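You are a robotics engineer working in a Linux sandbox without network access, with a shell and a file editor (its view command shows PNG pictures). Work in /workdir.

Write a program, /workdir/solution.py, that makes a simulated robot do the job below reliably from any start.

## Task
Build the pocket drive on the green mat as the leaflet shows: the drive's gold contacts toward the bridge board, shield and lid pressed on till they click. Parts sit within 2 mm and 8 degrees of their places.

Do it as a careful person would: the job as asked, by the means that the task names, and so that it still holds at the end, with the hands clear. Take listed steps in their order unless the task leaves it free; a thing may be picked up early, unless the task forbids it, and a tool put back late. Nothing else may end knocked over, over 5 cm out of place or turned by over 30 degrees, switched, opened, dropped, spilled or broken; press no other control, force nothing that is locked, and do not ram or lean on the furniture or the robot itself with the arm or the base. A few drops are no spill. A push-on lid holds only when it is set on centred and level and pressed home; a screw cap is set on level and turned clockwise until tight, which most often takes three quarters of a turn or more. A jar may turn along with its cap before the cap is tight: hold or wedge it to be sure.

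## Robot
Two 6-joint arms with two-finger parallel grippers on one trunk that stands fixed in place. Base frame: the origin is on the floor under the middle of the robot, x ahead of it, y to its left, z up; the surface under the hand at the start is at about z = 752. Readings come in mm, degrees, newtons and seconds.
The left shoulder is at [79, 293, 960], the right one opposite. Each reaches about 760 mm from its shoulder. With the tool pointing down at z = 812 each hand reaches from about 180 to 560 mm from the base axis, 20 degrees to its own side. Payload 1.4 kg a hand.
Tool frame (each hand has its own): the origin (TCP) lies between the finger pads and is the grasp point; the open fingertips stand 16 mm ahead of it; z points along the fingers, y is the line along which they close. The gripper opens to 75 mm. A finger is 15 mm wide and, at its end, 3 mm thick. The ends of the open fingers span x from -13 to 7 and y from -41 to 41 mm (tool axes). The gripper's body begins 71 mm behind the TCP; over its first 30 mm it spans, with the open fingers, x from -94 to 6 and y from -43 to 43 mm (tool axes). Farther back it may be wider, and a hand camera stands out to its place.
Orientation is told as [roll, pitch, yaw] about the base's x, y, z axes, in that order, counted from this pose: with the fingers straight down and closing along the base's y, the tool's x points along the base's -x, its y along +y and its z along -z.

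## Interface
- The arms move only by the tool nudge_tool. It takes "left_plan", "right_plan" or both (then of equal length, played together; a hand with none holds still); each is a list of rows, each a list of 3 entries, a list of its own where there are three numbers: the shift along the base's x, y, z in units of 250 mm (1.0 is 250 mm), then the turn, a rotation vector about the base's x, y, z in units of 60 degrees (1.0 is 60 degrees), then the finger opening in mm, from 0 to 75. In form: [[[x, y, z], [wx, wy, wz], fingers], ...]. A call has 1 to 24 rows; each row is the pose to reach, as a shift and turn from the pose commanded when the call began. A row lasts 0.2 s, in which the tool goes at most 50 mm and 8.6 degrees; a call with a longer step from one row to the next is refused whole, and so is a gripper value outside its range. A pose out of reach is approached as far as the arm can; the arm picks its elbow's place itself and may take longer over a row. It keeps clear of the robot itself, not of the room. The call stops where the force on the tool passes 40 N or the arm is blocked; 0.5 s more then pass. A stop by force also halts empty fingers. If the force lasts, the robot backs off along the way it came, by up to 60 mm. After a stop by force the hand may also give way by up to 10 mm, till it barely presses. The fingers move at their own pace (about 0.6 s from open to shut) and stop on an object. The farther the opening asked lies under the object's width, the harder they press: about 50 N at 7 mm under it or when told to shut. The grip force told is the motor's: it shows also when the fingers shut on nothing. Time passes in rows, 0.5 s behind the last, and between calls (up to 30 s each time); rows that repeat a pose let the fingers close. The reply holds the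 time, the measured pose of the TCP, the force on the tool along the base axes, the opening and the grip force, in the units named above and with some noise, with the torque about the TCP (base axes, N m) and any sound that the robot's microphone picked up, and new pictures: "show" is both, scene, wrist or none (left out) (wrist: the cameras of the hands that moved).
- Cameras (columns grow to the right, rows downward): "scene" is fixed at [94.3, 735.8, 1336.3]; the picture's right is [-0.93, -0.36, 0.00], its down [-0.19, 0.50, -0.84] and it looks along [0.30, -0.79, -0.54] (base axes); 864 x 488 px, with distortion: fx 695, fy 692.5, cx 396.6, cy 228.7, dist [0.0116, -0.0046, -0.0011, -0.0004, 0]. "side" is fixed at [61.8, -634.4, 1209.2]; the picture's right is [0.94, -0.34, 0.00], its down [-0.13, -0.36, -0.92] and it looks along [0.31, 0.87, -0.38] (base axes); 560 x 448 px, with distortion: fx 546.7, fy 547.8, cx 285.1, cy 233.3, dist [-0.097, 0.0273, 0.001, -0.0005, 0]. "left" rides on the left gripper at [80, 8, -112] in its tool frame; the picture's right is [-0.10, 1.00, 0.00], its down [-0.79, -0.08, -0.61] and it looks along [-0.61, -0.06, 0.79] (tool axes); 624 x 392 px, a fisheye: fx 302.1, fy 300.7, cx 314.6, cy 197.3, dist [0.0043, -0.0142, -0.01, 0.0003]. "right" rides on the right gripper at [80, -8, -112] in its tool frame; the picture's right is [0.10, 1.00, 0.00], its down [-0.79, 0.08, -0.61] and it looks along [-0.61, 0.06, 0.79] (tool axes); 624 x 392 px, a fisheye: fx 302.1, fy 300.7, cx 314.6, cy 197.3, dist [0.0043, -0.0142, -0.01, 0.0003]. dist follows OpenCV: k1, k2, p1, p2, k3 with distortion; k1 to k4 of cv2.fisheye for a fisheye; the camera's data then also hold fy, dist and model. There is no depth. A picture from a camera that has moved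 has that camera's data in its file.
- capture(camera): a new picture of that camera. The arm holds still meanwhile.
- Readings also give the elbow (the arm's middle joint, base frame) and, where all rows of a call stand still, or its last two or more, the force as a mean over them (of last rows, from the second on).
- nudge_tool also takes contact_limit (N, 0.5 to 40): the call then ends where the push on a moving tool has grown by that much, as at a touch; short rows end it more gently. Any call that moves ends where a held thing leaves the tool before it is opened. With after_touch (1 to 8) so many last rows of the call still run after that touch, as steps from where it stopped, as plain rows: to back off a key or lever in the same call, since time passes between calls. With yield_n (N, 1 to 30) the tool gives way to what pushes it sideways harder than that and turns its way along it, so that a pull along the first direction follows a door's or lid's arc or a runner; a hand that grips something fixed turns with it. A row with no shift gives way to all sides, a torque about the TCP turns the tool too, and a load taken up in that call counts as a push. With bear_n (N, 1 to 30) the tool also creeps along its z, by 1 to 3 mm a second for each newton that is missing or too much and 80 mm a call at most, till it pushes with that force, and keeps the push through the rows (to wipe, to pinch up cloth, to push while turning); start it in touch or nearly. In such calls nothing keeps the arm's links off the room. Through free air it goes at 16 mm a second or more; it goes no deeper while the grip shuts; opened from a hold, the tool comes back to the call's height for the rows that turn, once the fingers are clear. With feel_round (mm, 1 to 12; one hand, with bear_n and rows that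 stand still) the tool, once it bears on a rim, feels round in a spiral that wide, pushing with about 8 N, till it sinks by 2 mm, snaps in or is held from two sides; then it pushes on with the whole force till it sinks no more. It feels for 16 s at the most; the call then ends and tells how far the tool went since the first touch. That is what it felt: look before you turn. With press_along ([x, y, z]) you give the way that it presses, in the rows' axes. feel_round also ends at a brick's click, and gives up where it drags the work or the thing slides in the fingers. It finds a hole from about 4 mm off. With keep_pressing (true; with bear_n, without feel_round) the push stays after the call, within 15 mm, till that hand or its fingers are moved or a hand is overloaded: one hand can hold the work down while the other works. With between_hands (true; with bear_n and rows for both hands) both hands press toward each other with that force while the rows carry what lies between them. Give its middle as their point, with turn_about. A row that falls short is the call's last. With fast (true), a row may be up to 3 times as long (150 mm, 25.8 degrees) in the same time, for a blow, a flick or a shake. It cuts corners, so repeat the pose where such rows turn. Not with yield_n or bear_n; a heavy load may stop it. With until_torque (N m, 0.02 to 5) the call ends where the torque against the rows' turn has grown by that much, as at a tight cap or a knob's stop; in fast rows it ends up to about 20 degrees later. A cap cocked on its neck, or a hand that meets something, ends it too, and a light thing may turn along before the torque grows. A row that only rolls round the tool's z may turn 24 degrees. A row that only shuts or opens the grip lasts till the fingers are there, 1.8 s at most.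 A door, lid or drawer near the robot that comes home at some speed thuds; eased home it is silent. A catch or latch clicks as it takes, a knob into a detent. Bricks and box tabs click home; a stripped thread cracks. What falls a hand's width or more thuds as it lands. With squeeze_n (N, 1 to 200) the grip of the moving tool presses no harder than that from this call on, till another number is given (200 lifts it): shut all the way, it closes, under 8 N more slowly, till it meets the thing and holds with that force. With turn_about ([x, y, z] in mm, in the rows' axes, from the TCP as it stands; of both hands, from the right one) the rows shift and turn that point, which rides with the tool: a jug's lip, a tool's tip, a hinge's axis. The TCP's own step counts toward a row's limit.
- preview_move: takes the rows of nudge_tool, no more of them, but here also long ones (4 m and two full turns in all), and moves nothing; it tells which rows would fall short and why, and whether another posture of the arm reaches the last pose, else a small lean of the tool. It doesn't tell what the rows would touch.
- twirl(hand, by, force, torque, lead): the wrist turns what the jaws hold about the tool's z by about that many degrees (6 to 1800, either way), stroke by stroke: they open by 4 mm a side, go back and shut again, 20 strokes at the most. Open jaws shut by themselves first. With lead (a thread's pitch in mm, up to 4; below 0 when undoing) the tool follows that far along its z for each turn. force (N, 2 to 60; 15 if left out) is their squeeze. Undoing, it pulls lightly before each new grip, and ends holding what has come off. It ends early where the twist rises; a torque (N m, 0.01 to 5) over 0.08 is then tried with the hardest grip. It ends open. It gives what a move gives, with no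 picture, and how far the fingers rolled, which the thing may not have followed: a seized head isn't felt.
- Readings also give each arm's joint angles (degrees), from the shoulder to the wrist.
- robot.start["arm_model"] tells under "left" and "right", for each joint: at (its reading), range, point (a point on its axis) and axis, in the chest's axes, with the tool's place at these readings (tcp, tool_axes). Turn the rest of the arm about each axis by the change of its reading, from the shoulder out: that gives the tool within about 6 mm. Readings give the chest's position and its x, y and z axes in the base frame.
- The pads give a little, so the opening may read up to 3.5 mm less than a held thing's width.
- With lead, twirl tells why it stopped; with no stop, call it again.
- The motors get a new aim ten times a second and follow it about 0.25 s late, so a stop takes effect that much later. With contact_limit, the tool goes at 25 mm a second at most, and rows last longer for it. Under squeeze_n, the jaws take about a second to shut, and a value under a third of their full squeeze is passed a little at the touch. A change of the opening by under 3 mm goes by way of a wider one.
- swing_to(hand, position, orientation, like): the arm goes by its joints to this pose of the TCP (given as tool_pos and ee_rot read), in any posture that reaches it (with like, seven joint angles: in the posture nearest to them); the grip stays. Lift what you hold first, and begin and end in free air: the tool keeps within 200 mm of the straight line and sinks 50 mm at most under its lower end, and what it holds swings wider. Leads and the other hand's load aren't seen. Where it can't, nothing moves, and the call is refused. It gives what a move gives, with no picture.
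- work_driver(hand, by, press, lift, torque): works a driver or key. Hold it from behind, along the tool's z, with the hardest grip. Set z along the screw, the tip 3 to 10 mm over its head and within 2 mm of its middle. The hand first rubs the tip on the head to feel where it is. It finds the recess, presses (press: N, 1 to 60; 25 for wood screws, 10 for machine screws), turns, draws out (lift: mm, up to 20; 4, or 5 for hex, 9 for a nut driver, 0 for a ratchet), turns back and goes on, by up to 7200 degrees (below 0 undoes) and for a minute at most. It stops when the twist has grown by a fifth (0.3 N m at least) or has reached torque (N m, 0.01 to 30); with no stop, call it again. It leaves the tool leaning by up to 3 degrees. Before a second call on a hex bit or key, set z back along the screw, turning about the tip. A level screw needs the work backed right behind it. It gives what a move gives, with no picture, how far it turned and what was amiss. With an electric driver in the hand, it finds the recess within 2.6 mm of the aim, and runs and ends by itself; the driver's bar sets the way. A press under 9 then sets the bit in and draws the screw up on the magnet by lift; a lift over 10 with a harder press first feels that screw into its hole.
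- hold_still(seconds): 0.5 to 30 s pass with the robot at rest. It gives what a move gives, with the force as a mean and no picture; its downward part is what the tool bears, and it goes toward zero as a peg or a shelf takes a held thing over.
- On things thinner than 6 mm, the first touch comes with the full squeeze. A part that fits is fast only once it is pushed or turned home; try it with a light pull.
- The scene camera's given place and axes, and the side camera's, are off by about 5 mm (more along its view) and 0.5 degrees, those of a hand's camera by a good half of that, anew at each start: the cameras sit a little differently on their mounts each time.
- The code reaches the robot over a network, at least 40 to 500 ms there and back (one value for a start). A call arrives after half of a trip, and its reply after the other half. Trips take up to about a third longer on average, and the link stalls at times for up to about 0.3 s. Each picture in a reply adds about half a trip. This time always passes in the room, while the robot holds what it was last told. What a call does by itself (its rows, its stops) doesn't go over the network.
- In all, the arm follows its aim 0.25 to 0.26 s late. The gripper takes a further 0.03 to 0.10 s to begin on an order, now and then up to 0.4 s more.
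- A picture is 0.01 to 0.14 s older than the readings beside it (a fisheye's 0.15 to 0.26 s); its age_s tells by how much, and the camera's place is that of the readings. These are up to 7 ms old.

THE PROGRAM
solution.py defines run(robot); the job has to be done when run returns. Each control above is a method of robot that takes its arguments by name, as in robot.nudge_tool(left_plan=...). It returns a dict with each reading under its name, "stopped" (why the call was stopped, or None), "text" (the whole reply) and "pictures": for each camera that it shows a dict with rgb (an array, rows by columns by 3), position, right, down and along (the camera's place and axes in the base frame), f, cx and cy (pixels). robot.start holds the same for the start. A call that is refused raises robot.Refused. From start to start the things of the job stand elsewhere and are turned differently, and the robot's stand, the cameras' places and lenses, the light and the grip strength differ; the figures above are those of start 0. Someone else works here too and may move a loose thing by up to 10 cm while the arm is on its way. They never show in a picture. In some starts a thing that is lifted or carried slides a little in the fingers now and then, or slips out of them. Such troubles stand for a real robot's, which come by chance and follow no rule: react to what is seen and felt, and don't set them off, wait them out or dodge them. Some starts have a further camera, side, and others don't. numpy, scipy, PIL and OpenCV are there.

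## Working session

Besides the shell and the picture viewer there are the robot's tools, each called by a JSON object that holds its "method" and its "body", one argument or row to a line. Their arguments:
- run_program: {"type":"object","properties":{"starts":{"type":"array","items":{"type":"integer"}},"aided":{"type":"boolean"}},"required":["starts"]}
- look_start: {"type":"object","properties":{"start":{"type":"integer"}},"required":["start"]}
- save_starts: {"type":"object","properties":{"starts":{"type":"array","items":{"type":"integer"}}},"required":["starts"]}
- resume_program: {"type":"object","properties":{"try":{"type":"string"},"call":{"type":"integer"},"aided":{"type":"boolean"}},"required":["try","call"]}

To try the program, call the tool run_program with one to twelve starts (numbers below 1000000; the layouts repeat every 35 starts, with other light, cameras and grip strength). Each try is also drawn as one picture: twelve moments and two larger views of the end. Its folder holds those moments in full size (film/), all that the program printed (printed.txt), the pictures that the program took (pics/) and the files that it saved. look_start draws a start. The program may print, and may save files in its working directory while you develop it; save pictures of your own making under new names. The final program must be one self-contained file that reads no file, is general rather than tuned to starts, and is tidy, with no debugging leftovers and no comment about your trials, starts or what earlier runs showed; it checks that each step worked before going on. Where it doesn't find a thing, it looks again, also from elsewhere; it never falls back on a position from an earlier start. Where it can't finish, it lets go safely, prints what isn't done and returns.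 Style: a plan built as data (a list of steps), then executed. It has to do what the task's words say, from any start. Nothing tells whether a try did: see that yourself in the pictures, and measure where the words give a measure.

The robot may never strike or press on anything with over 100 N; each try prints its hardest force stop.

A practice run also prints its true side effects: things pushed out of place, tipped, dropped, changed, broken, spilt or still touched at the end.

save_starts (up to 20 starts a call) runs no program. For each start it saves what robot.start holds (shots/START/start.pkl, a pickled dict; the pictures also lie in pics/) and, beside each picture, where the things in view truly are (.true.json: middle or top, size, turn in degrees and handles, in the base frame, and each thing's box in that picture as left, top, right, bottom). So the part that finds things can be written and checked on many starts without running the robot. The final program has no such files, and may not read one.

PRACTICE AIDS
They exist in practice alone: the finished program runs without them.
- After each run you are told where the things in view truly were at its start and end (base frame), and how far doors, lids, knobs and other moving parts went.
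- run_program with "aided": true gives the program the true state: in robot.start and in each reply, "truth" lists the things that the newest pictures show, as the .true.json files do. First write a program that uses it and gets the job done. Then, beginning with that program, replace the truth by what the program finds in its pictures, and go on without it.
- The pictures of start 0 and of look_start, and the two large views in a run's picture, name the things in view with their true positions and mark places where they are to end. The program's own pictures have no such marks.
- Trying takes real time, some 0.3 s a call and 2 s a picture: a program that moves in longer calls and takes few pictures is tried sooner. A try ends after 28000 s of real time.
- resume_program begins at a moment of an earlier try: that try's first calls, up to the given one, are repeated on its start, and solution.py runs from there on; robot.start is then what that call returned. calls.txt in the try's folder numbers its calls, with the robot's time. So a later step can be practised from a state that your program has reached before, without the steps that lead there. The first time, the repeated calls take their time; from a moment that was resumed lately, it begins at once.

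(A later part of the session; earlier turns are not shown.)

```bash
cd /workdir && ls -la . src dev && wc -l src/*.py
```

```text
.:
total 48
drwxr-xr-x  9 agent agent 4096 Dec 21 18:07 .
drwxr-xr-x 22 root  root  4096 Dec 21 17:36 ..
drwxr-xr-x  2 agent agent 4096 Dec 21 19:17 dev
drwxr-xr-x  2 agent agent 4096 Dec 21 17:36 pics
drwxr-xr-x 17 agent agent 4096 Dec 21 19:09 runs
drwxr-xr-x 37 agent agent 4096 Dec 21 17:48 shots
-rw-r--r--  1 agent agent 7488 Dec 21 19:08 solution.py
drwxr-xr-x  2 agent agent 4096 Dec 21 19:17 src
drwxr-xr-x  3 agent agent 4096 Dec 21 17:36 start0
drwxr-xr-x  2 agent agent 4096 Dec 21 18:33 view

dev:
total 183012
drwxr-xr-x 2 agent agent     4096 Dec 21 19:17 .
drwxr-xr-x 9 agent agent     4096 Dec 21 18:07 ..
-rw-r--r-- 1 agent agent     6727 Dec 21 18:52 base.py
-rw-r--r-- 1 agent agent 31231199 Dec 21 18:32 board.pkl
-rw-r--r-- 1 agent agent 29385779 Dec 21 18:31 bumper.pkl
-rw-r--r-- 1 agent agent 34539564 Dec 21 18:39 case.pkl
-rw-r--r-- 1 agent agent      413 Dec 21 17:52 crop.py
-rw-r--r-- 1 agent agent 31230917 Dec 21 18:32 drive.pkl
-rw-r--r-- 1 agent agent      916 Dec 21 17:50 e1.py
-rw-r--r-- 1 agent agent     1112 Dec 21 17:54 e2.py
-rw-r--r-- 1 agent agent     1974 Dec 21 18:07 e3.py
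-rw-r--r-- 1 agent agent      272 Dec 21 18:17 e4.py
-rw-r--r-- 1 agent agent     1447 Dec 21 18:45 e5.py
-rw-r--r-- 1 agent agent     1570 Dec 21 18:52 e6.py
-rw-r--r-- 1 agent agent      761 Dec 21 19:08 e7.py
-rw-r--r-- 1 agent agent      491 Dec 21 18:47 finger.pkl
-rw-r--r-- 1 agent agent   276392 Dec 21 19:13 fit2_0.pkl
-rw-r--r-- 1 agent agent   276235 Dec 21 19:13 fit2_14.pkl
-rw-r--r-- 1 agent agent   276428 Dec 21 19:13 fit2_19.pkl
-rw-r--r-- 1 agent agent   276703 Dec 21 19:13 fit2_31.pkl
-rw-r--r-- 1 agent agent   276358 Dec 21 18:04 fit_0.pkl
-rw-r--r-- 1 agent agent   276201 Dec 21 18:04 fit_14.pkl
-rw-r--r-- 1 agent agent   276394 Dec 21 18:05 fit_19.pkl
-rw-r--r-- 1 agent agent   276669 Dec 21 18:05 fit_31.pkl
-rw-r--r-- 1 agent agent     2760 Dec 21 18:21 geo.py
-rw-r--r-- 1 agent agent     1274 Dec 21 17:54 kin0.py
-rw-r--r-- 1 agent agent      362 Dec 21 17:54 kin1.py
-rw-r--r-- 1 agent agent     1394 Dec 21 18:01 lib.py
-rw-r--r-- 1 agent agent 31230847 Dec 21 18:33 lid.pkl
-rw-r--r-- 1 agent agent   406725 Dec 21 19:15 lin.pkl
-rw-r--r-- 1 agent agent      947 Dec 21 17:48 list.py
-rw-r--r-- 1 agent agent      436 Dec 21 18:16 mk1.py
-rw-r--r-- 1 agent agent     1854 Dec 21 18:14 models0.py
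-rw-r--r-- 1 agent agent     3381 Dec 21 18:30 models1.py
-rw-r--r-- 1 agent agent      595 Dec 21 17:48 sheet.py
-rw-r--r-- 1 agent agent 26936849 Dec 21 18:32 shield.pkl
-rw-r--r-- 1 agent agent     3054 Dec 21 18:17 show_small.pkl
-rw-r--r-- 1 agent agent     1102 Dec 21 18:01 t1.py
-rw-r--r-- 1 agent agent      628 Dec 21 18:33 t10.py
-rw-r--r-- 1 agent agent      814 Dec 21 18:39 t11.py
-rw-r--r-- 1 agent agent     1012 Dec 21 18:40 t12.py
-rw-r--r-- 1 agent agent      975 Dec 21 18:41 t13.py
-rw-r--r-- 1 agent agent      675 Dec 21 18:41 t14.py
-rw-r--r-- 1 agent agent     1206 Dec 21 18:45 t15.py
-rw-r--r-- 1 agent agent     1379 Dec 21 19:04 t16.py
-rw-r--r-- 1 agent agent      743 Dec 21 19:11 t17.py
-rw-r--r-- 1 agent agent      566 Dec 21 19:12 t18.py
-rw-r--r-- 1 agent agent      581 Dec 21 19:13 t19.py
-rw-r--r-- 1 agent agent      770 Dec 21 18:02 t2.py
-rw-r--r-- 1 agent agent     2183 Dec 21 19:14 t20.py
-rw-r--r-- 1 agent agent      850 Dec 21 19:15 t21.py
-rw-r--r-- 1 agent agent     1898 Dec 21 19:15 t22.py
-rw-r--r-- 1 agent agent      979 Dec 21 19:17 t23.py
-rw-r--r-- 1 agent agent      471 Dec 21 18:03 t3.py
-rw-r--r-- 1 agent agent     2006 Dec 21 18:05 t4.py
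-rw-r--r-- 1 agent agent      376 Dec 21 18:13 t5.py
-rw-r--r-- 1 agent agent     1263 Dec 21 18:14 t6.py
-rw-r--r-- 1 agent agent     1860 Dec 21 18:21 t7.py
-rw-r--r-- 1 agent agent      943 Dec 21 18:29 t8.py
-rw-r--r-- 1 agent agent     2128 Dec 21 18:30 t9.py
-rw-r--r-- 1 agent agent     3533 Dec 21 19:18 trace.txt

src:
total 72
drwxr-xr-x 2 agent agent  4096 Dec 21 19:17 .
drwxr-xr-x 9 agent agent  4096 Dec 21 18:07 ..
-rw-r--r-- 1 agent agent  1455 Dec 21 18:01 a_geom.py
-rw-r--r-- 1 agent agent   456 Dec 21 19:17 a_trace.py
-rw-r--r-- 1 agent agent 15225 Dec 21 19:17 b_vision.py
-rw-r--r-- 1 agent agent  9527 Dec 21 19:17 c_parts.py
-rw-r--r-- 1 agent agent 11192 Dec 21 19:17 d_arm.py
-rw-r--r-- 1 agent agent 13798 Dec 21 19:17 e_world.py
   65 src/a_geom.py
   11 src/a_trace.py
  309 src/b_vision.py
  183 src/c_parts.py
  212 src/d_arm.py
  267 src/e_world.py
 1047 total
```

```bash
cd /workdir && cat src/a_geom.py src/a_trace.py src/b_vision.py
```

```text
"""Builds the pocket drive: bridge board, shield, four bumpers, drive and lid go onto the lower case half."""
import copy
import math
from dataclasses import dataclass

import cv2
import numpy as np
from scipy.spatial.transform import Rotation

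cv2.setNumThreads(1)

# ---------------------------------------------------------------- poses (4 x 4, mm and degrees)

inv = np.linalg.inv
norm = np.linalg.norm


def rot(vector):
    return Rotation.from_rotvec(np.radians(vector)).as_matrix()


def pose(shift=(0, 0, 0), turn=(0, 0, 0)):
    T = np.eye(4)
    T[:3, :3] = turn if np.ndim(turn) == 2 else rot(turn)
    T[:3, 3] = shift
    return T


def flat(x, y, z, yaw=0.0):
    return pose((x, y, z), (0, 0, yaw))


def from_six(six):
    return pose(six[:3], six[3:])


def to_six(T):
    return np.r_[T[:3, 3], Rotation.from_matrix(T[:3, :3]).as_rotvec(degrees=True)]


def carry(T, points):
    return np.asarray(points, float) @ T[:3, :3].T + T[:3, 3]


def moved(T, shift):
    return pose(T[:3, 3] + shift, T[:3, :3])


def yaw_of(T):
    return math.degrees(math.atan2(T[1, 0] - T[0, 1], T[0, 0] + T[1, 1]))


def tilt_of(T):
    return math.degrees(math.acos(min(1.0, max(-1.0, T[2, 2]))))


def wrap(angle, period=360.0):
    return (angle + period / 2) % period - period / 2


def spread(*sigmas):
    """Information matrix of independent errors with these standard deviations."""
    return np.diag(1.0 / np.square(np.array(sigmas, float)))




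def trace(*items):
    def short(item):
        if isinstance(item, np.ndarray):
            return np.array2string(item, precision=2, suppress_small=True, max_line_width=200)
        if isinstance(item, (list, tuple)):
            return "(" + " ".join(map(short, item)) + ")"
        return f"{item:.2f}" if isinstance(item, (float, np.floating)) else str(item)
    with open("trace.txt", "a") as f:
        f.write(" ".join(map(short, items)) + "\n")
# ---------------------------------------------------------------- pictures and model fitting

SIDE_SHADE = 0.42


class View:
    """One picture with its lens and the camera pose that came with it."""

    def __init__(self, picture):
        self.rgb = np.ascontiguousarray(picture["rgb"][..., :3])
        self.height, self.width = self.rgb.shape[:2]
        self.focal = np.array([picture["f"], picture.get("fy", picture["f"])], float)
        self.centre = np.array([picture["cx"], picture["cy"]], float)
        self.dist = np.array(picture.get("dist", np.zeros(5)), float)
        self.fisheye = picture.get("model") == "fisheye"
        axes = np.column_stack([picture[k] for k in ("right", "down", "along")])
        self.hidden, self.smaller = None, {}
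        self.told = pose(picture["position"], Rotation.from_matrix(axes).as_matrix())

    def shrunk(self, factor):
        if factor == 1:
            return self
        if factor not in self.smaller:
            small = self.smaller[factor] = copy.copy(self)
            small.width, small.height = self.width // factor, self.height // factor
            small.rgb = cv2.resize(self.rgb[:small.height * factor, :small.width * factor],
                                   (small.width, small.height), interpolation=cv2.INTER_AREA)
            small.focal, small.centre = self.focal / factor, (self.centre + 0.5) / factor - 0.5
            if self.hidden is not None:
                small.hidden = cv2.resize(self.hidden.astype(np.float32), (small.width, small.height),
                                          interpolation=cv2.INTER_AREA) > 0.2
        return self.smaller[factor]

    def masked(self, hidden):
        """The same picture with these pixels left out of all fits."""
        other = copy.copy(self)
        other.hidden = hidden if self.hidden is None else hidden | self.hidden
        other.smaller = {}
        return other

    def _bend(self, angle):
        k, a2 = self.dist, angle * angle
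        return 1 + a2 * (k[0] + a2 * (k[1] + a2 * (k[2] + a2 * k[3])))

    def _warp(self, xy):
        k1, k2, p1, p2, k3 = self.dist
        x, y = xy[..., 0], xy[..., 1]
        r2 = x * x + y * y
        gain = 1 + r2 * (k1 + r2 * (k2 + r2 * k3))
        return np.stack([x * gain + 2 * p1 * x * y + p2 * (r2 + 2 * x * x),
                         y * gain + 2 * p2 * x * y + p1 * (r2 + 2 * y * y)], -1)

    def project(self, points):
        """Pixels of points given in the camera's frame."""
        xy, z = points[..., :2], points[..., 2]
        if self.fisheye:
            r = np.hypot(xy[..., 0], xy[..., 1]) + 1e-6
            angle = np.minimum(np.arctan2(r, z), 1.4)
            xy = xy * (angle * self._bend(angle) / r)[..., None]
        else:
            xy = self._warp(np.clip(xy / np.maximum(z, 1.0)[..., None], -1.2, 1.2))
        return xy * self.focal + self.centre

    def rays(self, pixels):
        bent = (np.asarray(pixels, float) - self.centre) / self.focal
        if self.fisheye:
            r = np.hypot(bent[..., 0], bent[..., 1]) + 1e-9
            angle = r
            for _ in range(4):
                angle = r / self._bend(angle)
            return np.concatenate([bent * (np.sin(angle) / r)[..., None], np.cos(angle)[..., None]], -1)
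        xy = bent
        for _ in range(5):
            xy = xy + bent - self._warp(xy)
        return np.concatenate([xy, np.ones_like(xy[..., :1])], -1)

    def inside(self, pixels, border=2):
        u, v = pixels[..., 0], pixels[..., 1]
        ok = (u >= border) & (v >= border) & (u < self.width - border) & (v < self.height - border)
        if self.fisheye:
            ok &= np.hypot(u - self.centre[0], v - self.centre[1]) < 0.48 * self.width
        return ok

    def on_plane(self, camera, pixels, height):
        """Where the rays of these pixels meet a level plane."""
        rays = self.rays(pixels) @ camera[:3, :3].T
        return camera[:3, 3] + rays * ((height - camera[2, 3]) / np.minimum(rays[..., 2:], -1e-3))


def rect(x0, x1, y0, y1, radius=0.0):
    x0, x1, y0, y1 = min(x0, x1), max(x0, x1), min(y0, y1), max(y0, y1)
    corners = [(x1 - radius, y1 - radius), (x0 + radius, y1 - radius),
               (x0 + radius, y0 + radius), (x1 - radius, y0 + radius)]
    steps = (0, 30, 60, 90) if radius else (0,)
    return np.array([(x + radius * math.cos(math.radians(90 * i + a)), y + radius * math.sin(math.radians(90 * i + a)))
                     for i, (x, y) in enumerate(corners) for a in steps])


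def disc(x, y, radius):
    angles = np.radians(np.arange(15, 360, 30))
    return np.column_stack([x + radius * np.cos(angles), y + radius * np.sin(angles)])


@dataclass
class Block:
    """An upright prism; `top` tapers it, `hole` makes it a ring. The name's first word is its material."""
    name: str
    outline: np.ndarray
    z0: float
    z1: float
    top: np.ndarray = None
    hole: np.ndarray = None


class Shape:
    """Blocks cut into level slices, so that drawing from the bottom up hides what has to be hidden."""

    def __init__(self, blocks):
        self.blocks = blocks
        self.names = ["ground"]
        faces = []
        levels = sorted({round(z, 3) for b in blocks for z in (b.z0, b.z1)})
        for block in blocks:
            top = block.outline if block.top is None else block.top
            rings = [(block.outline, top)] + ([] if block.hole is None else [(block.hole[::-1],) * 2])
            cuts = [z for z in levels if block.z0 - 1e-3 <= z <= block.z1 + 1e-3]
            for low, high in zip(cuts, cuts[1:]):
                for foot, head in rings:
                    under, over = (self._ring(foot + (head - foot) * (z - block.z0) / (block.z1 - block.z0), z)
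                                   for z in (low, high))
                    for i in range(len(foot)):
                        quad = np.array([under[i - 1], under[i], over[i], over[i - 1]])
                        normal = np.cross(quad[1] - quad[0], quad[3] - quad[0])
                        side = round(math.atan2(normal[1], normal[0]) / (math.pi / 2)) % 4
                        faces.append(([quad], normal / norm(normal), high, f"{block.name.split()[0]} side {side}"))
            faces.append(([self._ring(head, block.z1) for _, head in rings], np.array([0, 0, 1.0]),
                          block.z1 + 0.002, f"{block.name} top"))
        self.names += sorted({f[3] for f in faces})
        self.label = np.array([self.names.index(f[3]) for f in faces] + [0])
        stuffs = sorted({name.split()[0] for name in self.names})
        self.shading = np.array([[(SIDE_SHADE if "side" in name else 1.0) * (name.split()[0] == stuff)
                                  for stuff in stuffs] for name in self.names], np.float32)
        self.normal = np.array([f[1] for f in faces])
        self.middle = np.array([f[0][0].mean(0) for f in faces])
        self.rank = np.array([f[2] for f in faces])
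        self.span = np.array([(f[0][0][:, 2].min(), f[0][0][:, 2].max()) for f in faces])
        points, self.loops, count = [], [], 0
        for face in faces:
            self.loops.append([])
            for loop in face[0]:
                points.append(self._dense(loop))
                self.loops[-1].append(slice(count, count + len(points[-1])))
                count += len(points[-1])
        self.points = np.vstack(points)

    @staticmethod
    def _ring(outline, z):
        return np.column_stack([outline, np.full(len(outline), z)])

    @staticmethod
    def _dense(loop):
        return np.vstack([np.linspace(a, b, int(norm(b - a) / 9) + 1, endpoint=False)
                          for a, b in zip(loop, np.roll(loop, -1, 0))])

    def draw(self, view, T, box, zoom):
        """Numbers of the faces in drawing order for each sample of the box, and that order."""
        eye = inv(T)[:3, 3] - self.middle
        front = np.flatnonzero((eye * self.normal).sum(1) > 0)
        order = front[np.lexsort((-norm(eye[front], axis=1), self.rank[front]))]
        pixels = (view.project(carry(T, self.points)) - box[:2] + 0.5) * zoom - 0.5
        fixed = np.round(pixels * 16).astype(np.int32)
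        canvas = np.zeros((box[3] * zoom, box[2] * zoom), np.uint16)
        for number, face in enumerate(order, 1):
            cv2.fillPoly(canvas, [fixed[s] for s in self.loops[face]], number, cv2.LINE_8, 4)
        return canvas, np.r_[-1, order]

    def cover(self, view, T, grow=0):
        canvas, _ = self.draw(view, T, np.array([0, 0, view.width, view.height]), 1)
        return cv2.dilate((canvas > 0).astype(np.uint8), np.ones((2 * grow + 1,) * 2, np.uint8)) > 0


@dataclass
class Fit:
    T: np.ndarray
    info: np.ndarray
    misfit: float = 1.0
    seen: float = 0.0
    colours: dict = None
    explained: float = 0.0


def compare(view, shape, T, blur, merge, tile, sharp):
    """Draws the shape with the face colours that suit the picture best, and gives the misfit and its slope."""
    pixels = view.project(carry(T, shape.points))
    share = view.inside(pixels).mean()
    pad = 3 + 2 * blur
    low = np.maximum(pixels.min(0) - pad, 0).astype(int)
    size = (np.minimum(pixels.max(0) + pad, (view.width, view.height)) - low).astype(int) + 1
    if share < 0.15 or size.min() < 6:
        return None
    tiles = np.maximum(np.round(size / tile), 1).astype(int)
    edge = -(-size // tiles)
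    w, h = edge * tiles
    box = np.r_[low, w, h]
    zoom = 4 if w * h > 6000 or merge else 6
    canvas, order = shape.draw(view, T, box, zoom)
    used, compact = np.unique(shape.label[order], return_inverse=True)
    cells = (np.arange(h * zoom)[:, None] // zoom * w + np.arange(w * zoom) // zoom) * len(used)
    cover = np.bincount((cells + compact[canvas]).ravel(), minlength=w * h * len(used))
    cover = cover.reshape(h, w, -1).astype(np.float32) / zoom ** 2
    if len(used) < 2:
        return None
    shading = shape.shading[used]
    shading = shading[:, shading.any(0)]
    if merge:
        cover, shading = cover @ shading, np.eye(shading.shape[1], dtype=np.float32)
    cover = cv2.GaussianBlur(cover, (0, 0), math.hypot(blur, sharp))

    u, v = np.meshgrid(np.arange(w) + low[0], np.arange(h) + low[1])
    valid = view.inside(np.dstack([u, v]))
    u, v = np.minimum(u, view.width - 1), np.minimum(v, view.height - 1)
    if view.hidden is not None:
        valid &= ~view.hidden[v, u]
    mass = cv2.GaussianBlur(valid.astype(np.float32), (0, 0), blur)
    image = cv2.GaussianBlur(view.rgb[v, u] * valid[..., None].astype(np.float32), (0, 0), blur)
    image /= np.maximum(mass, 1e-3)[..., None]
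    du, dv = (cv2.Sobel(cover, -1, i, 1 - i, ksize=1, scale=0.5) for i in (1, 0))
    near = np.einsum("ijk,ijk->ij", du, du) + np.einsum("ijk,ijk->ij", dv, dv) > (0.012 / (blur + 1)) ** 2
    weight = near * valid * np.clip(2 * mass - 1, 0, 1)
    if weight.sum() < 40:
        return None

    # Each pixel moves with the point of the uppermost face around it.
    uppermost = cv2.dilate(canvas[zoom // 2::zoom, zoom // 2::zoom], np.ones((5, 5), np.uint8))
    face = order[uppermost][near]
    eye = inv(T)
    rays = view.rays(np.column_stack([u[near], v[near]])) @ eye[:3, :3].T
    slant = np.minimum((rays * shape.normal[face]).sum(1), -1e-4)
    z = eye[2, 3] + rays[:, 2] * ((shape.middle[face] - eye[:3, 3]) * shape.normal[face]).sum(1) / slant
    z = np.where(face < 0, shape.span.mean(), np.clip(z, *shape.span[face].T))
    points = eye[:3, 3] + rays * ((z - eye[2, 3]) / np.minimum(rays[:, 2], -1e-3))[:, None]
    seen_at = carry(T, points)
    origin = view.project(seen_at)
    shifts = np.stack([view.project(seen_at + 0.01 * T[:3, k]) - origin for k in range(3)], 1) * 100
    flow = np.zeros((h, w, 2, 6), np.float32)
    flow[near] = np.concatenate([shifts.transpose(0, 2, 1),
                                 np.radians(np.cross(points[:, None], shifts.transpose(0, 2, 1)))], -1)

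    def split(a):
        a = a.reshape(tiles[1], edge[1], tiles[0], edge[0], -1).transpose(0, 2, 1, 3, 4)
        return a.reshape(tiles.prod(), edge.prod(), -1)

    busy = split(weight).sum((1, 2)) > 3
    A, du, dv, image, flow, base = (split(a)[busy].astype(np.float32) for a in (cover, du, dv, image, flow, weight))
    weight = base
    ridge, slack = (np.eye(n, dtype=np.float32) for n in shading.shape)
    for _ in range(2):
        Aw = (A * weight).transpose(0, 2, 1)
        gram, pull = Aw @ A, Aw @ image
        mean = (image * weight).sum((0, 1)) / weight.sum()
        shaded = shading @ np.linalg.solve(shading.T @ gram.sum(0) @ shading + 0.1 * slack,
                                           shading.T @ pull.sum(0) + 0.1 * mean)
        overall = np.linalg.solve(gram.sum(0) + ridge, pull.sum(0) + shaded)
        colours = np.linalg.solve(gram + 3 * ridge, pull + 3 * overall)
        rest = image - A @ colours
        scatter = (rest * weight).reshape(-1, 3).T @ rest.reshape(-1, 3) / weight.sum()
        white = np.linalg.cholesky(inv(scatter + np.eye(3) * (1 + 0.03 * np.trace(scatter)))).astype(np.float32)
        weight = base / (1 + np.square(rest @ white).sum(-1, keepdims=True) / 8)
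    colours, odd = colours @ white, rest @ white
    slope = -((du @ colours)[..., None] * flow[:, :, None, :6] + (dv @ colours)[..., None] * flow[:, :, None, 6:])
    slope = slope.reshape(len(A), -1, 18)
    slope -= A @ np.linalg.solve(gram + 3 * ridge, Aw @ slope)
    slope = slope.reshape(-1, 6)
    scaled = slope * np.repeat(weight.ravel(), 3)[:, None] / (12 * (blur ** 2 + sharp ** 2))
    plain = image - (image * base).sum(1, keepdims=True) / base.sum(1, keepdims=True)
    fit = Fit(T, (scaled.T @ slope).astype(float),
              misfit=float(np.sqrt((rest ** 2 * base).sum() / (plain ** 2 * base).sum())),
              seen=float(share * base.sum() / near.sum()),
              colours={} if merge else {shape.names[k]: (c, float(n)) for k, c, n in zip(used, overall, (A * base).sum((0, 1)))},
              explained=float(((plain ** 2 - rest ** 2) * base).sum()))
    return fit, (scaled.T @ odd.ravel()).astype(float)


def refine(view, shape, guess, prior, reach=2, tile=24, start=None, fine=True, steps=8):
    """Pose of the shape in the camera's frame.

    `prior` tells how firmly the guess holds, in the shape's axes; `reach` is how many pixels it may be off.
    """
    T, fit = guess if start is None else start, None
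    stages = [(k, 1.0, True) for k in (8, 4, 2, 1) if 2 * k <= reach] + [(1, 0.6, False)] * fine
    for factor, blur, merge in stages:
        small = view.shrunk(factor)
        for _ in range(steps):
            result = compare(small, shape, T, blur, merge, 2 * tile if merge else tile, 0.4 + 0.5 / factor)
            if result is None:
                if factor == 1:
                    return None
                break
            fit, pull = result
            step = np.linalg.solve(fit.info + prior, pull - prior @ to_six(inv(guess) @ T))
            change = np.abs(small.project(carry(T @ from_six(step), shape.points[::7]))
                            - small.project(carry(T, shape.points[::7]))).max()
            T = T @ from_six(step * min(1.0, 2.5 / max(change, 1e-6)))
            if change < (0.3 if merge else 0.1):
                break
    fit.T = T
    return fit
```

```bash
cd /workdir && cat src/c_parts.py
```

```text
# ---------------------------------------------------------------- the parts (origin: middle of the foot, +x: board end)

TABLE = 752.0
ON_REST = TABLE + 14.0
FLOOR = 1.3
POCKETS = [flat(24.0, 23.0, FLOOR, 0), flat(-46.0, 23.0, FLOOR, 90),
           flat(-46.0, -23.0, FLOOR, 180), flat(24.0, -23.0, FLOOR, 270)]


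def decal(name, outline, height):
    return Block(name, outline, height + 0.01, height + 0.01)


def case_blocks():
    outline = rect(-55, 55, -32, 32, 3.2)
    blocks = [Block("grey floor", outline, 0, FLOOR),
              Block("grey rim", outline, FLOOR, 4.9, hole=rect(-53.2, 53.2, -30.2, 30.2, 1.4))]
    for s in (1, -1):
        fences = [rect(x0, x1, s * 15.0, s * 15.8) for x0, x1 in ((-53.2, -38.0), (16.0, 32.0))]
        fences += [rect(x, x + 0.8, s * 15.8, s * 30.2) for x in (-38.8, 16.0, 31.2)]
        blocks += [Block("grey fence", fence, FLOOR, 3.2) for fence in fences]
        blocks += [Block("grey boss", disc(42.35, s * 19.5, 2.7), FLOOR, 3.2),
                   Block("grey pin", disc(42.35, s * 19.5, 1.25), 3.2, 7.3),
                   Block("grey post", disc(50.7, s * 27.7, 2.15), FLOOR, 10.5, top=disc(50.7, s * 27.7, 1.5))]
    return blocks


def finger_blocks(opening, body=False):
    """Both fingers in the hand's frame: origin between their ends, z up along them, x away from the camera."""
    levels = [(0, -5.3, 4.8, 0, 2.3), (1, -5.9, 6.7, 0, 2.7), (25.2, -4.8, 26.9, 0.6, 7.5), (58, -5.1, 49, 2.1, 20.7)]
    levels += [(87, -6, 70, 0, 36)] * body
    blocks = []
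    for s in (1, -1):
        cuts = [np.array([(back, inner / 2 + min(outer, 3)), (front, outer), (front, inner), (back, inner / 2)])
                for _, front, back, inner, outer in levels]
        cuts = [((cut + (0, opening / 2)) * (1, s))[::s] for cut in cuts]
        blocks += [Block("finger", cuts[i], levels[i][0], levels[i + 1][0], top=cuts[i + 1])
                   for i in range(len(cuts) - 1)]
    return blocks + [Block("finger body", rect(-8, 110, -75, 75), 84, 87)] * body


@dataclass(eq=False)
class Kind:
    """A sort of part.

    `half` is half its length and width, and its height. `marks` are the (colour, weight, x0, x1, y0, y1) that give it
    away from above, at height `face`. `grips` are hand poses in its frame, with the width between the fingers.
    """
    name: str
    shape: Shape
    half: tuple
    face: float
    marks: list
    grips: list
    period: float = 360.0

    @property
    def big(self):
        return self.half[0] > 30

    @property
    def radius(self):
        return math.hypot(*self.half[:2])


def border(colour, weight, x, y, gap=3, width=4):
    """Marks on a frame round a part."""
    return [(colour, weight / 4, *box) for s in (1, -1) for box in (
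        (-x, x, s * (y + gap), s * (y + gap + width)), (s * (x + gap), s * (x + gap + width), -y, y))]


def across(height, width):
    return [(flat(0, 0, height, yaw), width) for yaw in (0, 180)]


CASE = Kind("case", Shape(case_blocks()), (55, 32, 12), 4,
            [("pale", 1.0, -52, 52, -29, 29), *border("pale", -1.0, 55, 32), ("blue", -1.0, -52, 52, -29, 29)],
            across(0.7, 64))
BOARD = Kind("bridge board", Shape([
    Block("green plate", rect(-9, 9, -23, 23), 0, 2.0),
    decal("hole left", disc(0, 19.5, 1.95), 2.0), decal("hole right", disc(0, -19.5, 1.95), 2.0),
    Block("steel socket", rect(-2.45, 10.25, -13.9, -1.75), 2.0, 8.9),
    Block("black chip", rect(-5.8, 5.5, 2.7, 13.6), 2.0, 4.0),
    Block("cream strip", rect(-9.15, -7.05, -13.1, 12.95), 2.0, 3.4)]), (10, 23, 8.9), 4,
    [("green", 0.2, -8, 8, 16, 22), ("green", 0.2, -8, 8, -22, -17), ("pale", 0.4, 0, 8, -12, -4),
     ("dark", 0.2, -3, 3, 5, 11), ("pale", 0.2, -9, -7, -12, 12), *border("pale", -2.0, 10, 23, 5)],
    [(flat(3.9, -7.8, 4.3, yaw), 12.7 if yaw % 180 else 12.15) for yaw in (0, 90, 180, 270)])
SHIELD = Kind("chip shield", Shape([Block("brass can", rect(-7.1, 7.1, -7.1, 7.1, 1.4), 0, 5.9)]), (7.1, 7.1, 5.9), 5,
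              [("warm", 1.0, -5, 5, -5, 5), *border("warm", -3.0, 7, 7, 6)],
              [(flat(0, 0, 1.8, yaw), 14.2) for yaw in (0, 90, 180, 270)], period=90.0)
BUMPER = Kind("bumper", Shape([
    Block("rubber floor", rect(-6.5, 6.5, -6.5, 6.5), 0, 2.65),
    Block("rubber wall", np.array([(6.5, 6.5), (-6.5, 6.5), (-6.5, 4.45), (4.45, 4.45), (4.45, -6.5), (6.5, -6.5)]),
          2.65, 11.65)]), (6.5, 6.5, 11.65), 5,
    [("blue", 1.0, -4, 4, -4, 4), *border("blue", -3.0, 7, 7, 9)],
    [(flat(0 if yaw % 180 else 3.0, 3.0 if yaw % 180 else 0, 5.6, yaw), 13.0) for yaw in (0, 90, 180, 270)])
DRIVE = Kind("drive", Shape([
    Block("steel body", rect(-39, 39, -26.85, 26.85, 1.6), 0, 7.6),
    decal("paper label", rect(-35.4, 17.9, -24, 24), 7.6), decal("blue band", rect(17.9, 27.1, -24, 24), 7.6),
    decal("gold contacts", rect(33.8, 38.9, -18.75, 18.75), 7.6)]), (39, 27, 7.6), 7.6,
    [("pale", 0.5, -33, 15, -22, 22), ("blue", 0.5, 20, 25, -22, 22), ("warm", 0.25, 35, 38, -17, 17),
     ("blue", -1.0, -33, 15, -22, 22), *border("pale", -0.3, 39, 27)],
    across(2.8, 54))
LID = Kind("lid", Shape([
    Block("dark shell", rect(-55, 55, -31.8, 31.8, 2.8), 0, 11.8, top=rect(-54.7, 54.7, -31.5, 31.5, 2.8)),
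    decal("orange stripe", rect(41.75, 50.85, -28, 28), 11.8)]), (55, 32, 11.8), 11.8,
    [("dark", 0.5, -52, 38, -29, 29), ("warm", 0.6, 44, 49, -26, 26), ("warm", -1.0, -52, 38, -29, 29),
     *border("dark", -0.2, 55, 32, 8)],
    across(4.0, 64))

TINTS = {"rubber": "blue", "blue": "blue", "brass": "warm", "orange": "warm", "green": "green"}


def colour_maps(rgb, gain):
    """How far each pixel belongs to each colour, from 0 to 1. `gain` brings the mat to its usual colour."""
    r, g, b = np.moveaxis(rgb.astype(np.float32) * gain, -1, 0)
    burnt = np.clip((rgb.min(-1) - 190.0) / 40, 0, 1)

    def ramp(value, low, high):
        return np.clip((value - low) / (high - low), 0, 1)

    maps = {"green": ramp((g - np.maximum(r, b)) / (g + 8), 0.08, 0.18) * (1 - burnt),
            "blue": ramp((b - g) / (b + 8), 0.10, 0.20) * ramp((b - r) / (b + 8), 0.25, 0.4),
            "warm": ramp((r - b) / (r + 15), 0.28, 0.45) * ramp(r / (g + 1), 0.9, 1.0)}
    neutral = np.clip(1 - sum(maps.values()), 0, 1)
    light = ramp((r + g + b) / 3, 75, 110)
    return {**maps, "pale": neutral * light, "dark": neutral * (1 - light)}


def mat_gain(rgb):
    """Channel gains that undo a camera's exposure and colour cast, judged by the mat; None if little of it shows."""
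    pixels = rgb[::4, ::4].reshape(-1, 3).astype(np.float32)
    r, g, b = pixels.T
    mat = pixels[(g > 1.22 * r) & (g > 1.08 * b) & (g > 35)]
    return np.array([70, 122, 88], np.float32) / np.median(mat, 0) if len(mat) > 0.04 * len(pixels) else None


class Plot:
    """A grid over the table."""

    def __init__(self, x0, x1, y0, y1, step):
        self.step, self.corner = step, np.array([x0, y0], float)
        self.xy = np.dstack(np.meshgrid(np.arange(x0, x1, step), np.arange(y0, y1, step), indexing="ij")).astype(float)

    def paint(self, view, camera, height, gain, slant=65):
        """Colour maps of a picture laid onto the grid at that height, and which cells the picture shows."""
        points = np.dstack([self.xy, np.full(self.xy.shape[:2], height)])
        local = carry(inv(camera), points)
        pixels = view.project(local).astype(np.float32)
        shown = view.inside(pixels, 4) & (local[..., 2] > 0)
        shown &= camera[2, 3] - height > math.cos(math.radians(slant)) * norm(local, axis=-1)
        if view.hidden is not None:
            shown &= cv2.remap(view.hidden.astype(np.uint8), pixels, None, cv2.INTER_NEAREST) == 0
        maps = colour_maps(cv2.remap(view.rgb, pixels, None, cv2.INTER_LINEAR), gain)
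        return {name: (values * shown).astype(np.float32) for name, values in maps.items()}, shown

    def search(self, maps, kind, count):
        """The likeliest (score, x, y, yaw) of a kind of part."""
        margin = int(80 / self.step)
        padded = {name: np.pad(cv2.blur(values, (2, 2)) if kind.big else values, margin) for name, values in maps.items()}
        rows, columns = self.xy.shape[:2]
        best, best_yaw = np.full((rows, columns), -9.0, np.float32), np.zeros((rows, columns))
        spots = []
        for colour, weight, x0, x1, y0, y1 in kind.marks:
            pitch = 13 if kind.big else 4
            xs, ys = (np.linspace(a, b, int(abs(b - a) / pitch + 1.6)) if abs(b - a) > 0.4 * pitch else [(a + b) / 2]
                      for a, b in ((x0, x1), (y0, y1)))
            spots += [(colour, weight / (len(xs) * len(ys)), x, y) for x in xs for y in ys]
        for yaw in np.arange(0, {CASE: 180, BUMPER: 1, SHIELD: 1}.get(kind, 360), 7.5 if kind.big else 15):
            score = np.zeros((rows, columns), np.float32)
            cells = np.round(carry(flat(0, 0, 0, yaw), [(x, y, 0) for _, _, x, y in spots]) / self.step).astype(int)
            for (colour, weight, _, _), (i, j, _) in zip(spots, cells + margin):
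                score += np.float32(weight) * padded[colour][i:i + rows, j:j + columns]
            best_yaw[score > best] = yaw
            best = np.maximum(best, score)
        found, best = [], cv2.GaussianBlur(best, (0, 0), 0.6 if kind.big else 1.0)
        for _ in range(count):
            cell = np.unravel_index(best.argmax(), best.shape)
            found.append((float(best[cell]), *self.xy[cell], best_yaw[cell]))
            best[norm(self.xy - self.xy[cell], axis=-1) < max(14, 0.6 * kind.radius)] = -9
        return found
```

```bash
cd /workdir && cat src/d_arm.py
```

```text
# ---------------------------------------------------------------- one arm

SHOULDER, UPPER_ARM, FOREARM, CRANK, WRIST_LINK = 20.0, 264.0, 252.24, 13.76, 74.0
WRIST = np.array([44.0, 0.0, 182.3])
TOOL = pose((0, 0, 16), np.diag([-1.0, 1.0, -1.0]))
LIMITS = np.array([[-100, 100], [-25, 118], [30, 170], [-88, 88], [30, 150], [-118, 118]], float)
# Points of the hand, and the least x at which they keep clear of the beam that carries the arms.
BEAM_GUARD = np.array([[44, 0, 230, 252], [-80, 0, 128, 130], [94, 0, 100, 200]], float)
CARRY_HEIGHT = TABLE + 34.0

# What the readings may hide: joint zeros, sag that goes with posture, play, camera mount, arm base.
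ZERO, SAG, PLAY, MOUNT, BASE = slice(0, 6), slice(6, 12), slice(12, 18), slice(18, 24), slice(24, 27)
ERROR_SIGMAS = np.array([1, 1.3, 1.3, 2.5, 2.5, 2.5, 0.2, 0.2, 0.2, 0.4, 0.3, 0.15, 0.13, 0.1, 0.07, 0.09, 0.12, 0.1,
                         3, 3, 3, 0.3, 0.3, 0.3, 4, 4, 4])
WRIST_SAG = 0.9
MID_JOINTS = np.array([30.0, 35.0, 100.0, 45.0, 90.0, 0.0])


class Trouble(Exception):
    """A step did not go as it should."""


def turn_about(axis, degrees):
    c, s = math.cos(math.radians(degrees)), math.sin(math.radians(degrees))
    return np.array([[[1, 0, 0], [0, c, -s], [0, s, c]], [[c, 0, s], [0, 1, 0], [-s, 0, c]],
                     [[c, -s, 0], [s, c, 0], [0, 0, 1]]][axis])


def between(start, end, share):
    """A pose on the straight way from one pose to another."""
    turn = Rotation.from_matrix(end[:3, :3] @ start[:3, :3].T).as_rotvec(degrees=True)
    return pose(start[:3, 3] + share * (end[:3, 3] - start[:3, 3]), rot(share * turn) @ start[:3, :3])


def apart(a, b):
    """Distance and angle between two poses."""
    return norm(a[:3, 3] - b[:3, 3]), norm(to_six(inv(a) @ b)[3:])


class Arm:
    """An arm, its camera and its gripper. `read` and `aim` are hand poses as the motors have them; `hand` is true."""

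    def __init__(self, robot, name):
        self.robot, self.name, self.side = robot, name, 1 if name == "left" else -1
        self.base = np.array(robot.start["chest position"]).round() + (60, 300 * self.side, 0)
        self.errors = np.zeros(len(ERROR_SIGMAS))
        self.note(robot.start)
        self.aim, self.lag, self.opening = self.read, np.zeros(6), 75.0
        self.mount = inv(self.read) @ View(robot.start["pictures"][name]).told
        self.tips = inv(self.mount)
        self.held = None

    def note(self, reply):
        turn = Rotation.from_euler("xyz", reply[f"{self.name}_ee_rot"], degrees=True).as_matrix()
        self.read = pose(reply[f"{self.name}_tool_pos"], turn) @ flat(0, 0, -16)
        self.joints = self.inverse(self.read)
        self.width, self.force = reply[f"{self.name}_gripper_width"], np.array(reply[f"{self.name}_force"])
        self.reply = reply

    def forward(self, q):
        swing, pitch = turn_about(2, -self.side * q[0]), q[1] + q[2] + q[3]
        angles, links = np.radians([q[1], q[1] + q[2] - CRANK, pitch]), np.array([UPPER_ARM, FOREARM, WRIST_LINK])
        turn = (swing @ turn_about(1, pitch - 180) @ turn_about(0, self.side * (q[4] - 90))
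                @ turn_about(2, self.side * q[5]))
        wrist = self.base + swing @ (SHOULDER + links @ np.sin(angles), 0, links @ np.cos(angles))
        return pose(wrist - turn @ WRIST, turn)

    def inverse(self, hands):
        """Joint angles for any number of hand poses. Out of reach, the elbow's angle comes out too small."""
        turn = hands[..., :3, :3]
        x, y, z = np.moveaxis(hands[..., :3, 3] + turn @ WRIST - self.base, -1, 0)
        swing = np.arctan2(y, x)
        c, s = np.cos(swing)[..., None], np.sin(swing)[..., None]
        out, sideways = c * turn[..., 0, :] + s * turn[..., 1, :], c * turn[..., 1, :] - s * turn[..., 0, :]
        pitch = np.arctan2(out[..., 2], turn[..., 2, 2]) + np.pi
        reach, z = np.hypot(x, y) - SHOULDER - WRIST_LINK * np.sin(pitch), z - WRIST_LINK * np.cos(pitch)
        bend = np.arccos(np.clip((reach ** 2 + z ** 2 - UPPER_ARM ** 2 - FOREARM ** 2) / (2 * UPPER_ARM * FOREARM), -1, 1))
        lift = np.arctan2(reach, z) - np.arctan2(FOREARM * np.sin(bend), UPPER_ARM + FOREARM * np.cos(bend))
        elbow = bend + math.radians(CRANK)
        return np.degrees(np.stack([-self.side * swing, lift, elbow, pitch - lift - elbow,
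                                    np.pi / 2 - self.side * np.arcsin(np.clip(sideways[..., 2], -1, 1)),
                                    self.side * np.arctan2(sideways[..., 0], sideways[..., 1])], -1))

    @staticmethod
    def _slack(joints, errors):
        load = (joints - MID_JOINTS) / 60
        load[..., 3] = np.sin(np.radians(joints[..., 1:4].sum(-1)))
        return errors[ZERO] + errors[PLAY] + load * (errors[SAG] + (0, 0, 0, WRIST_SAG, 0, 0))

    def camera_at(self, joints, errors):
        frame = self.forward(joints + self._slack(joints, errors))
        return moved(frame, errors[BASE]) @ self.mount @ from_six(errors[MOUNT])

    @property
    def camera(self):
        return self.camera_at(self.joints, self.errors)

    @property
    def hand(self):
        return self.camera @ self.tips

    def joints_for(self, hands):
        frames = hands @ inv(self.mount @ from_six(self.errors[MOUNT]) @ self.tips)
        frames[..., :3, 3] -= self.errors[BASE]
        true = self.inverse(frames)
        return true - self._slack(true - self._slack(true, self.errors), self.errors)

    def room(self, hands):
        """How far true hand poses are from the arm's limits, in about degrees; below 0 they cannot be reached."""
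        joints = self.joints_for(hands)
        ahead = hands[..., 0, :3] @ BEAM_GUARD[:, :3].T + hands[..., 0, 3:] - BEAM_GUARD[:, 3]
        return np.minimum(np.minimum(joints - LIMITS[:, 0], LIMITS[:, 1] - joints).min(-1), ahead.min(-1))

    def command_for(self, hand):
        """The aim at which the hand, on its way down, comes to rest in this true pose."""
        frame = self.forward(self.joints_for(hand))
        return pose(frame[:3, 3] - self.lag[:3], rot(-self.lag[3:]) @ frame[:3, :3])

    def miss(self):
        return np.r_[self.read[:3, 3] - self.aim[:3, 3], to_six(self.read @ inv(self.aim))[3:]]

    def line(self, start, end, rows=1, stride=40.0):
        distance, angle = apart(start, end)
        rows = max(rows, int(distance / stride) + 1, int(angle / 7) + 1)
        return [between(start, end, (i + 1) / rows) for i in range(rows)]

    def arc(self, start, end):
        """A way that swings round the shoulder and turns each wrist joint evenly, so that none meets its limit."""
        ends = self.inverse(np.array([start, end]))
        wrists = [carry(T, WRIST) - self.base for T in (start, end)]
        count = 12 + int(np.abs(ends[1] - ends[0]).max())
        way = []
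        for share in np.linspace(0, 1, count):
            frame = self.forward(ends[0] + share * (ends[1] - ends[0]))
            wrist = carry(frame, WRIST) - self.base
            wrist[:2] *= np.interp(share, (0, 1), [norm(w[:2]) for w in wrists]) / norm(wrist[:2])
            frame[:2, 3] = (self.base + wrist - frame[:3, :3] @ WRIST)[:2]
            frame[2, 3] = np.interp(share, (0, 1), (start[2, 3], end[2, 3]))
            way.append(frame)
        kept = [start]
        for this, following in zip(way[1:], way[2:]):
            distance, angle = apart(kept[-1], following)
            if distance > 42 or angle > 8:
                kept.append(this)
        return kept[1:] + [end]

    def rows(self, aims, openings):
        start = self.aim @ TOOL
        return [[((tool[:3, 3] - start[:3, 3]) / 250).tolist(), (to_six(tool @ inv(start))[3:] / 60).tolist(), float(gap)]
                for tool, gap in zip((aim @ TOOL for aim in aims), openings)]

    def play(self, aims, opening=None, look=False, **options):
        """Sends the hand through these aims, with one opening for all or one each. Tells whether all were played."""
        openings = list(np.broadcast_to(self.opening if opening is None else opening, len(aims)))
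        aims, openings = list(aims) + aims[-1:] * look, openings + openings[-1:] * look
        while aims:
            count = len(aims) if len(aims) <= 24 else min(24, len(aims) - 4)
            show = {"show": "wrist"} if look and count == len(aims) else {}
            reply = self.robot.nudge_tool(**{f"{self.name}_plan": self.rows(aims[:count], openings[:count])},
                                          **show, **options)
            self.note(reply)
            self.aim, self.opening = aims[count - 1], openings[count - 1]
            if reply["stopped"] or "out of reach" in reply["text"]:
                self.aim, self.lag = self.read, np.zeros(6)
                return False
            aims, openings = aims[count:], openings[count:]
        return True

    def must_play(self, aims, opening=None, look=False, **options):
        if not self.play(aims, opening, look, **options):
            raise Trouble(f"the {self.name} arm stopped: {self.reply['stopped'] or 'out of reach'}")

    def can_reach(self, *hands):
        aims = [self.aim]
        for hand in hands:
            aims += [self.command_for(hand)]
        way = [T for a, b in zip(aims, aims[1:]) for T in self.arc(a, b)[::-6][::-1]]
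        reply = self.robot.preview_move(**{f"{self.name}_plan": self.rows(way[-24:], [self.opening] * 24)})
        return "fall short" not in reply["text"]

    def learn_lag(self):
        self.lag += 0.6 * (self.miss() - self.lag)

    def travel(self, hand, opening=None, look=False, clearance=0.0):
        """Goes up to a safe height, over to a true hand pose, and down to it."""
        goal = self.command_for(hand)
        safe = CARRY_HEIGHT + clearance + self.read[2, 3] - self.hand[2, 3]
        start = moved(self.aim, (0, 0, max(0.0, safe - self.aim[2, 3])))
        above = moved(goal, (0, 0, max(3.0, CARRY_HEIGHT + clearance - hand[2, 3])))
        rise = self.line(self.aim, start) if start[2, 3] > self.aim[2, 3] + 1 else []
        way = self.arc(start, above) + [above] + self.line(above, goal, stride=20)
        openings = [self.opening] * len(rise) + [self.opening if opening is None else opening] * len(way)
        self.must_play(rise + way, openings, look)
        self.learn_lag()

    def settle(self, hand, tolerance=0.8, opening=None, hop=4.0, look=False):
        """Comes down to a true hand pose nearby, and again until the readings show it within the tolerance."""
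        for attempt in range(6):
            goal = self.command_for(hand)
            above = moved(goal, (0, 0, max(hop, self.aim[2, 3] - goal[2, 3])))
            self.must_play(self.line(self.aim, above) + [above] + self.line(above, goal, stride=12), opening, look)
            error = np.abs(self.hand[:3, 3] - hand[:3, 3]).max()
            if self.miss()[2] - self.lag[2] > 3:
                raise Trouble(f"the {self.name} hand met something on its way down")
            self.learn_lag()
            if look or error < tolerance * (1 + attempt / 5):
                return

    def rise(self, height, opening=None, look=False):
        self.must_play(self.line(self.aim, moved(self.aim, (0, 0, height)), rows=2, stride=20), opening, look)
```

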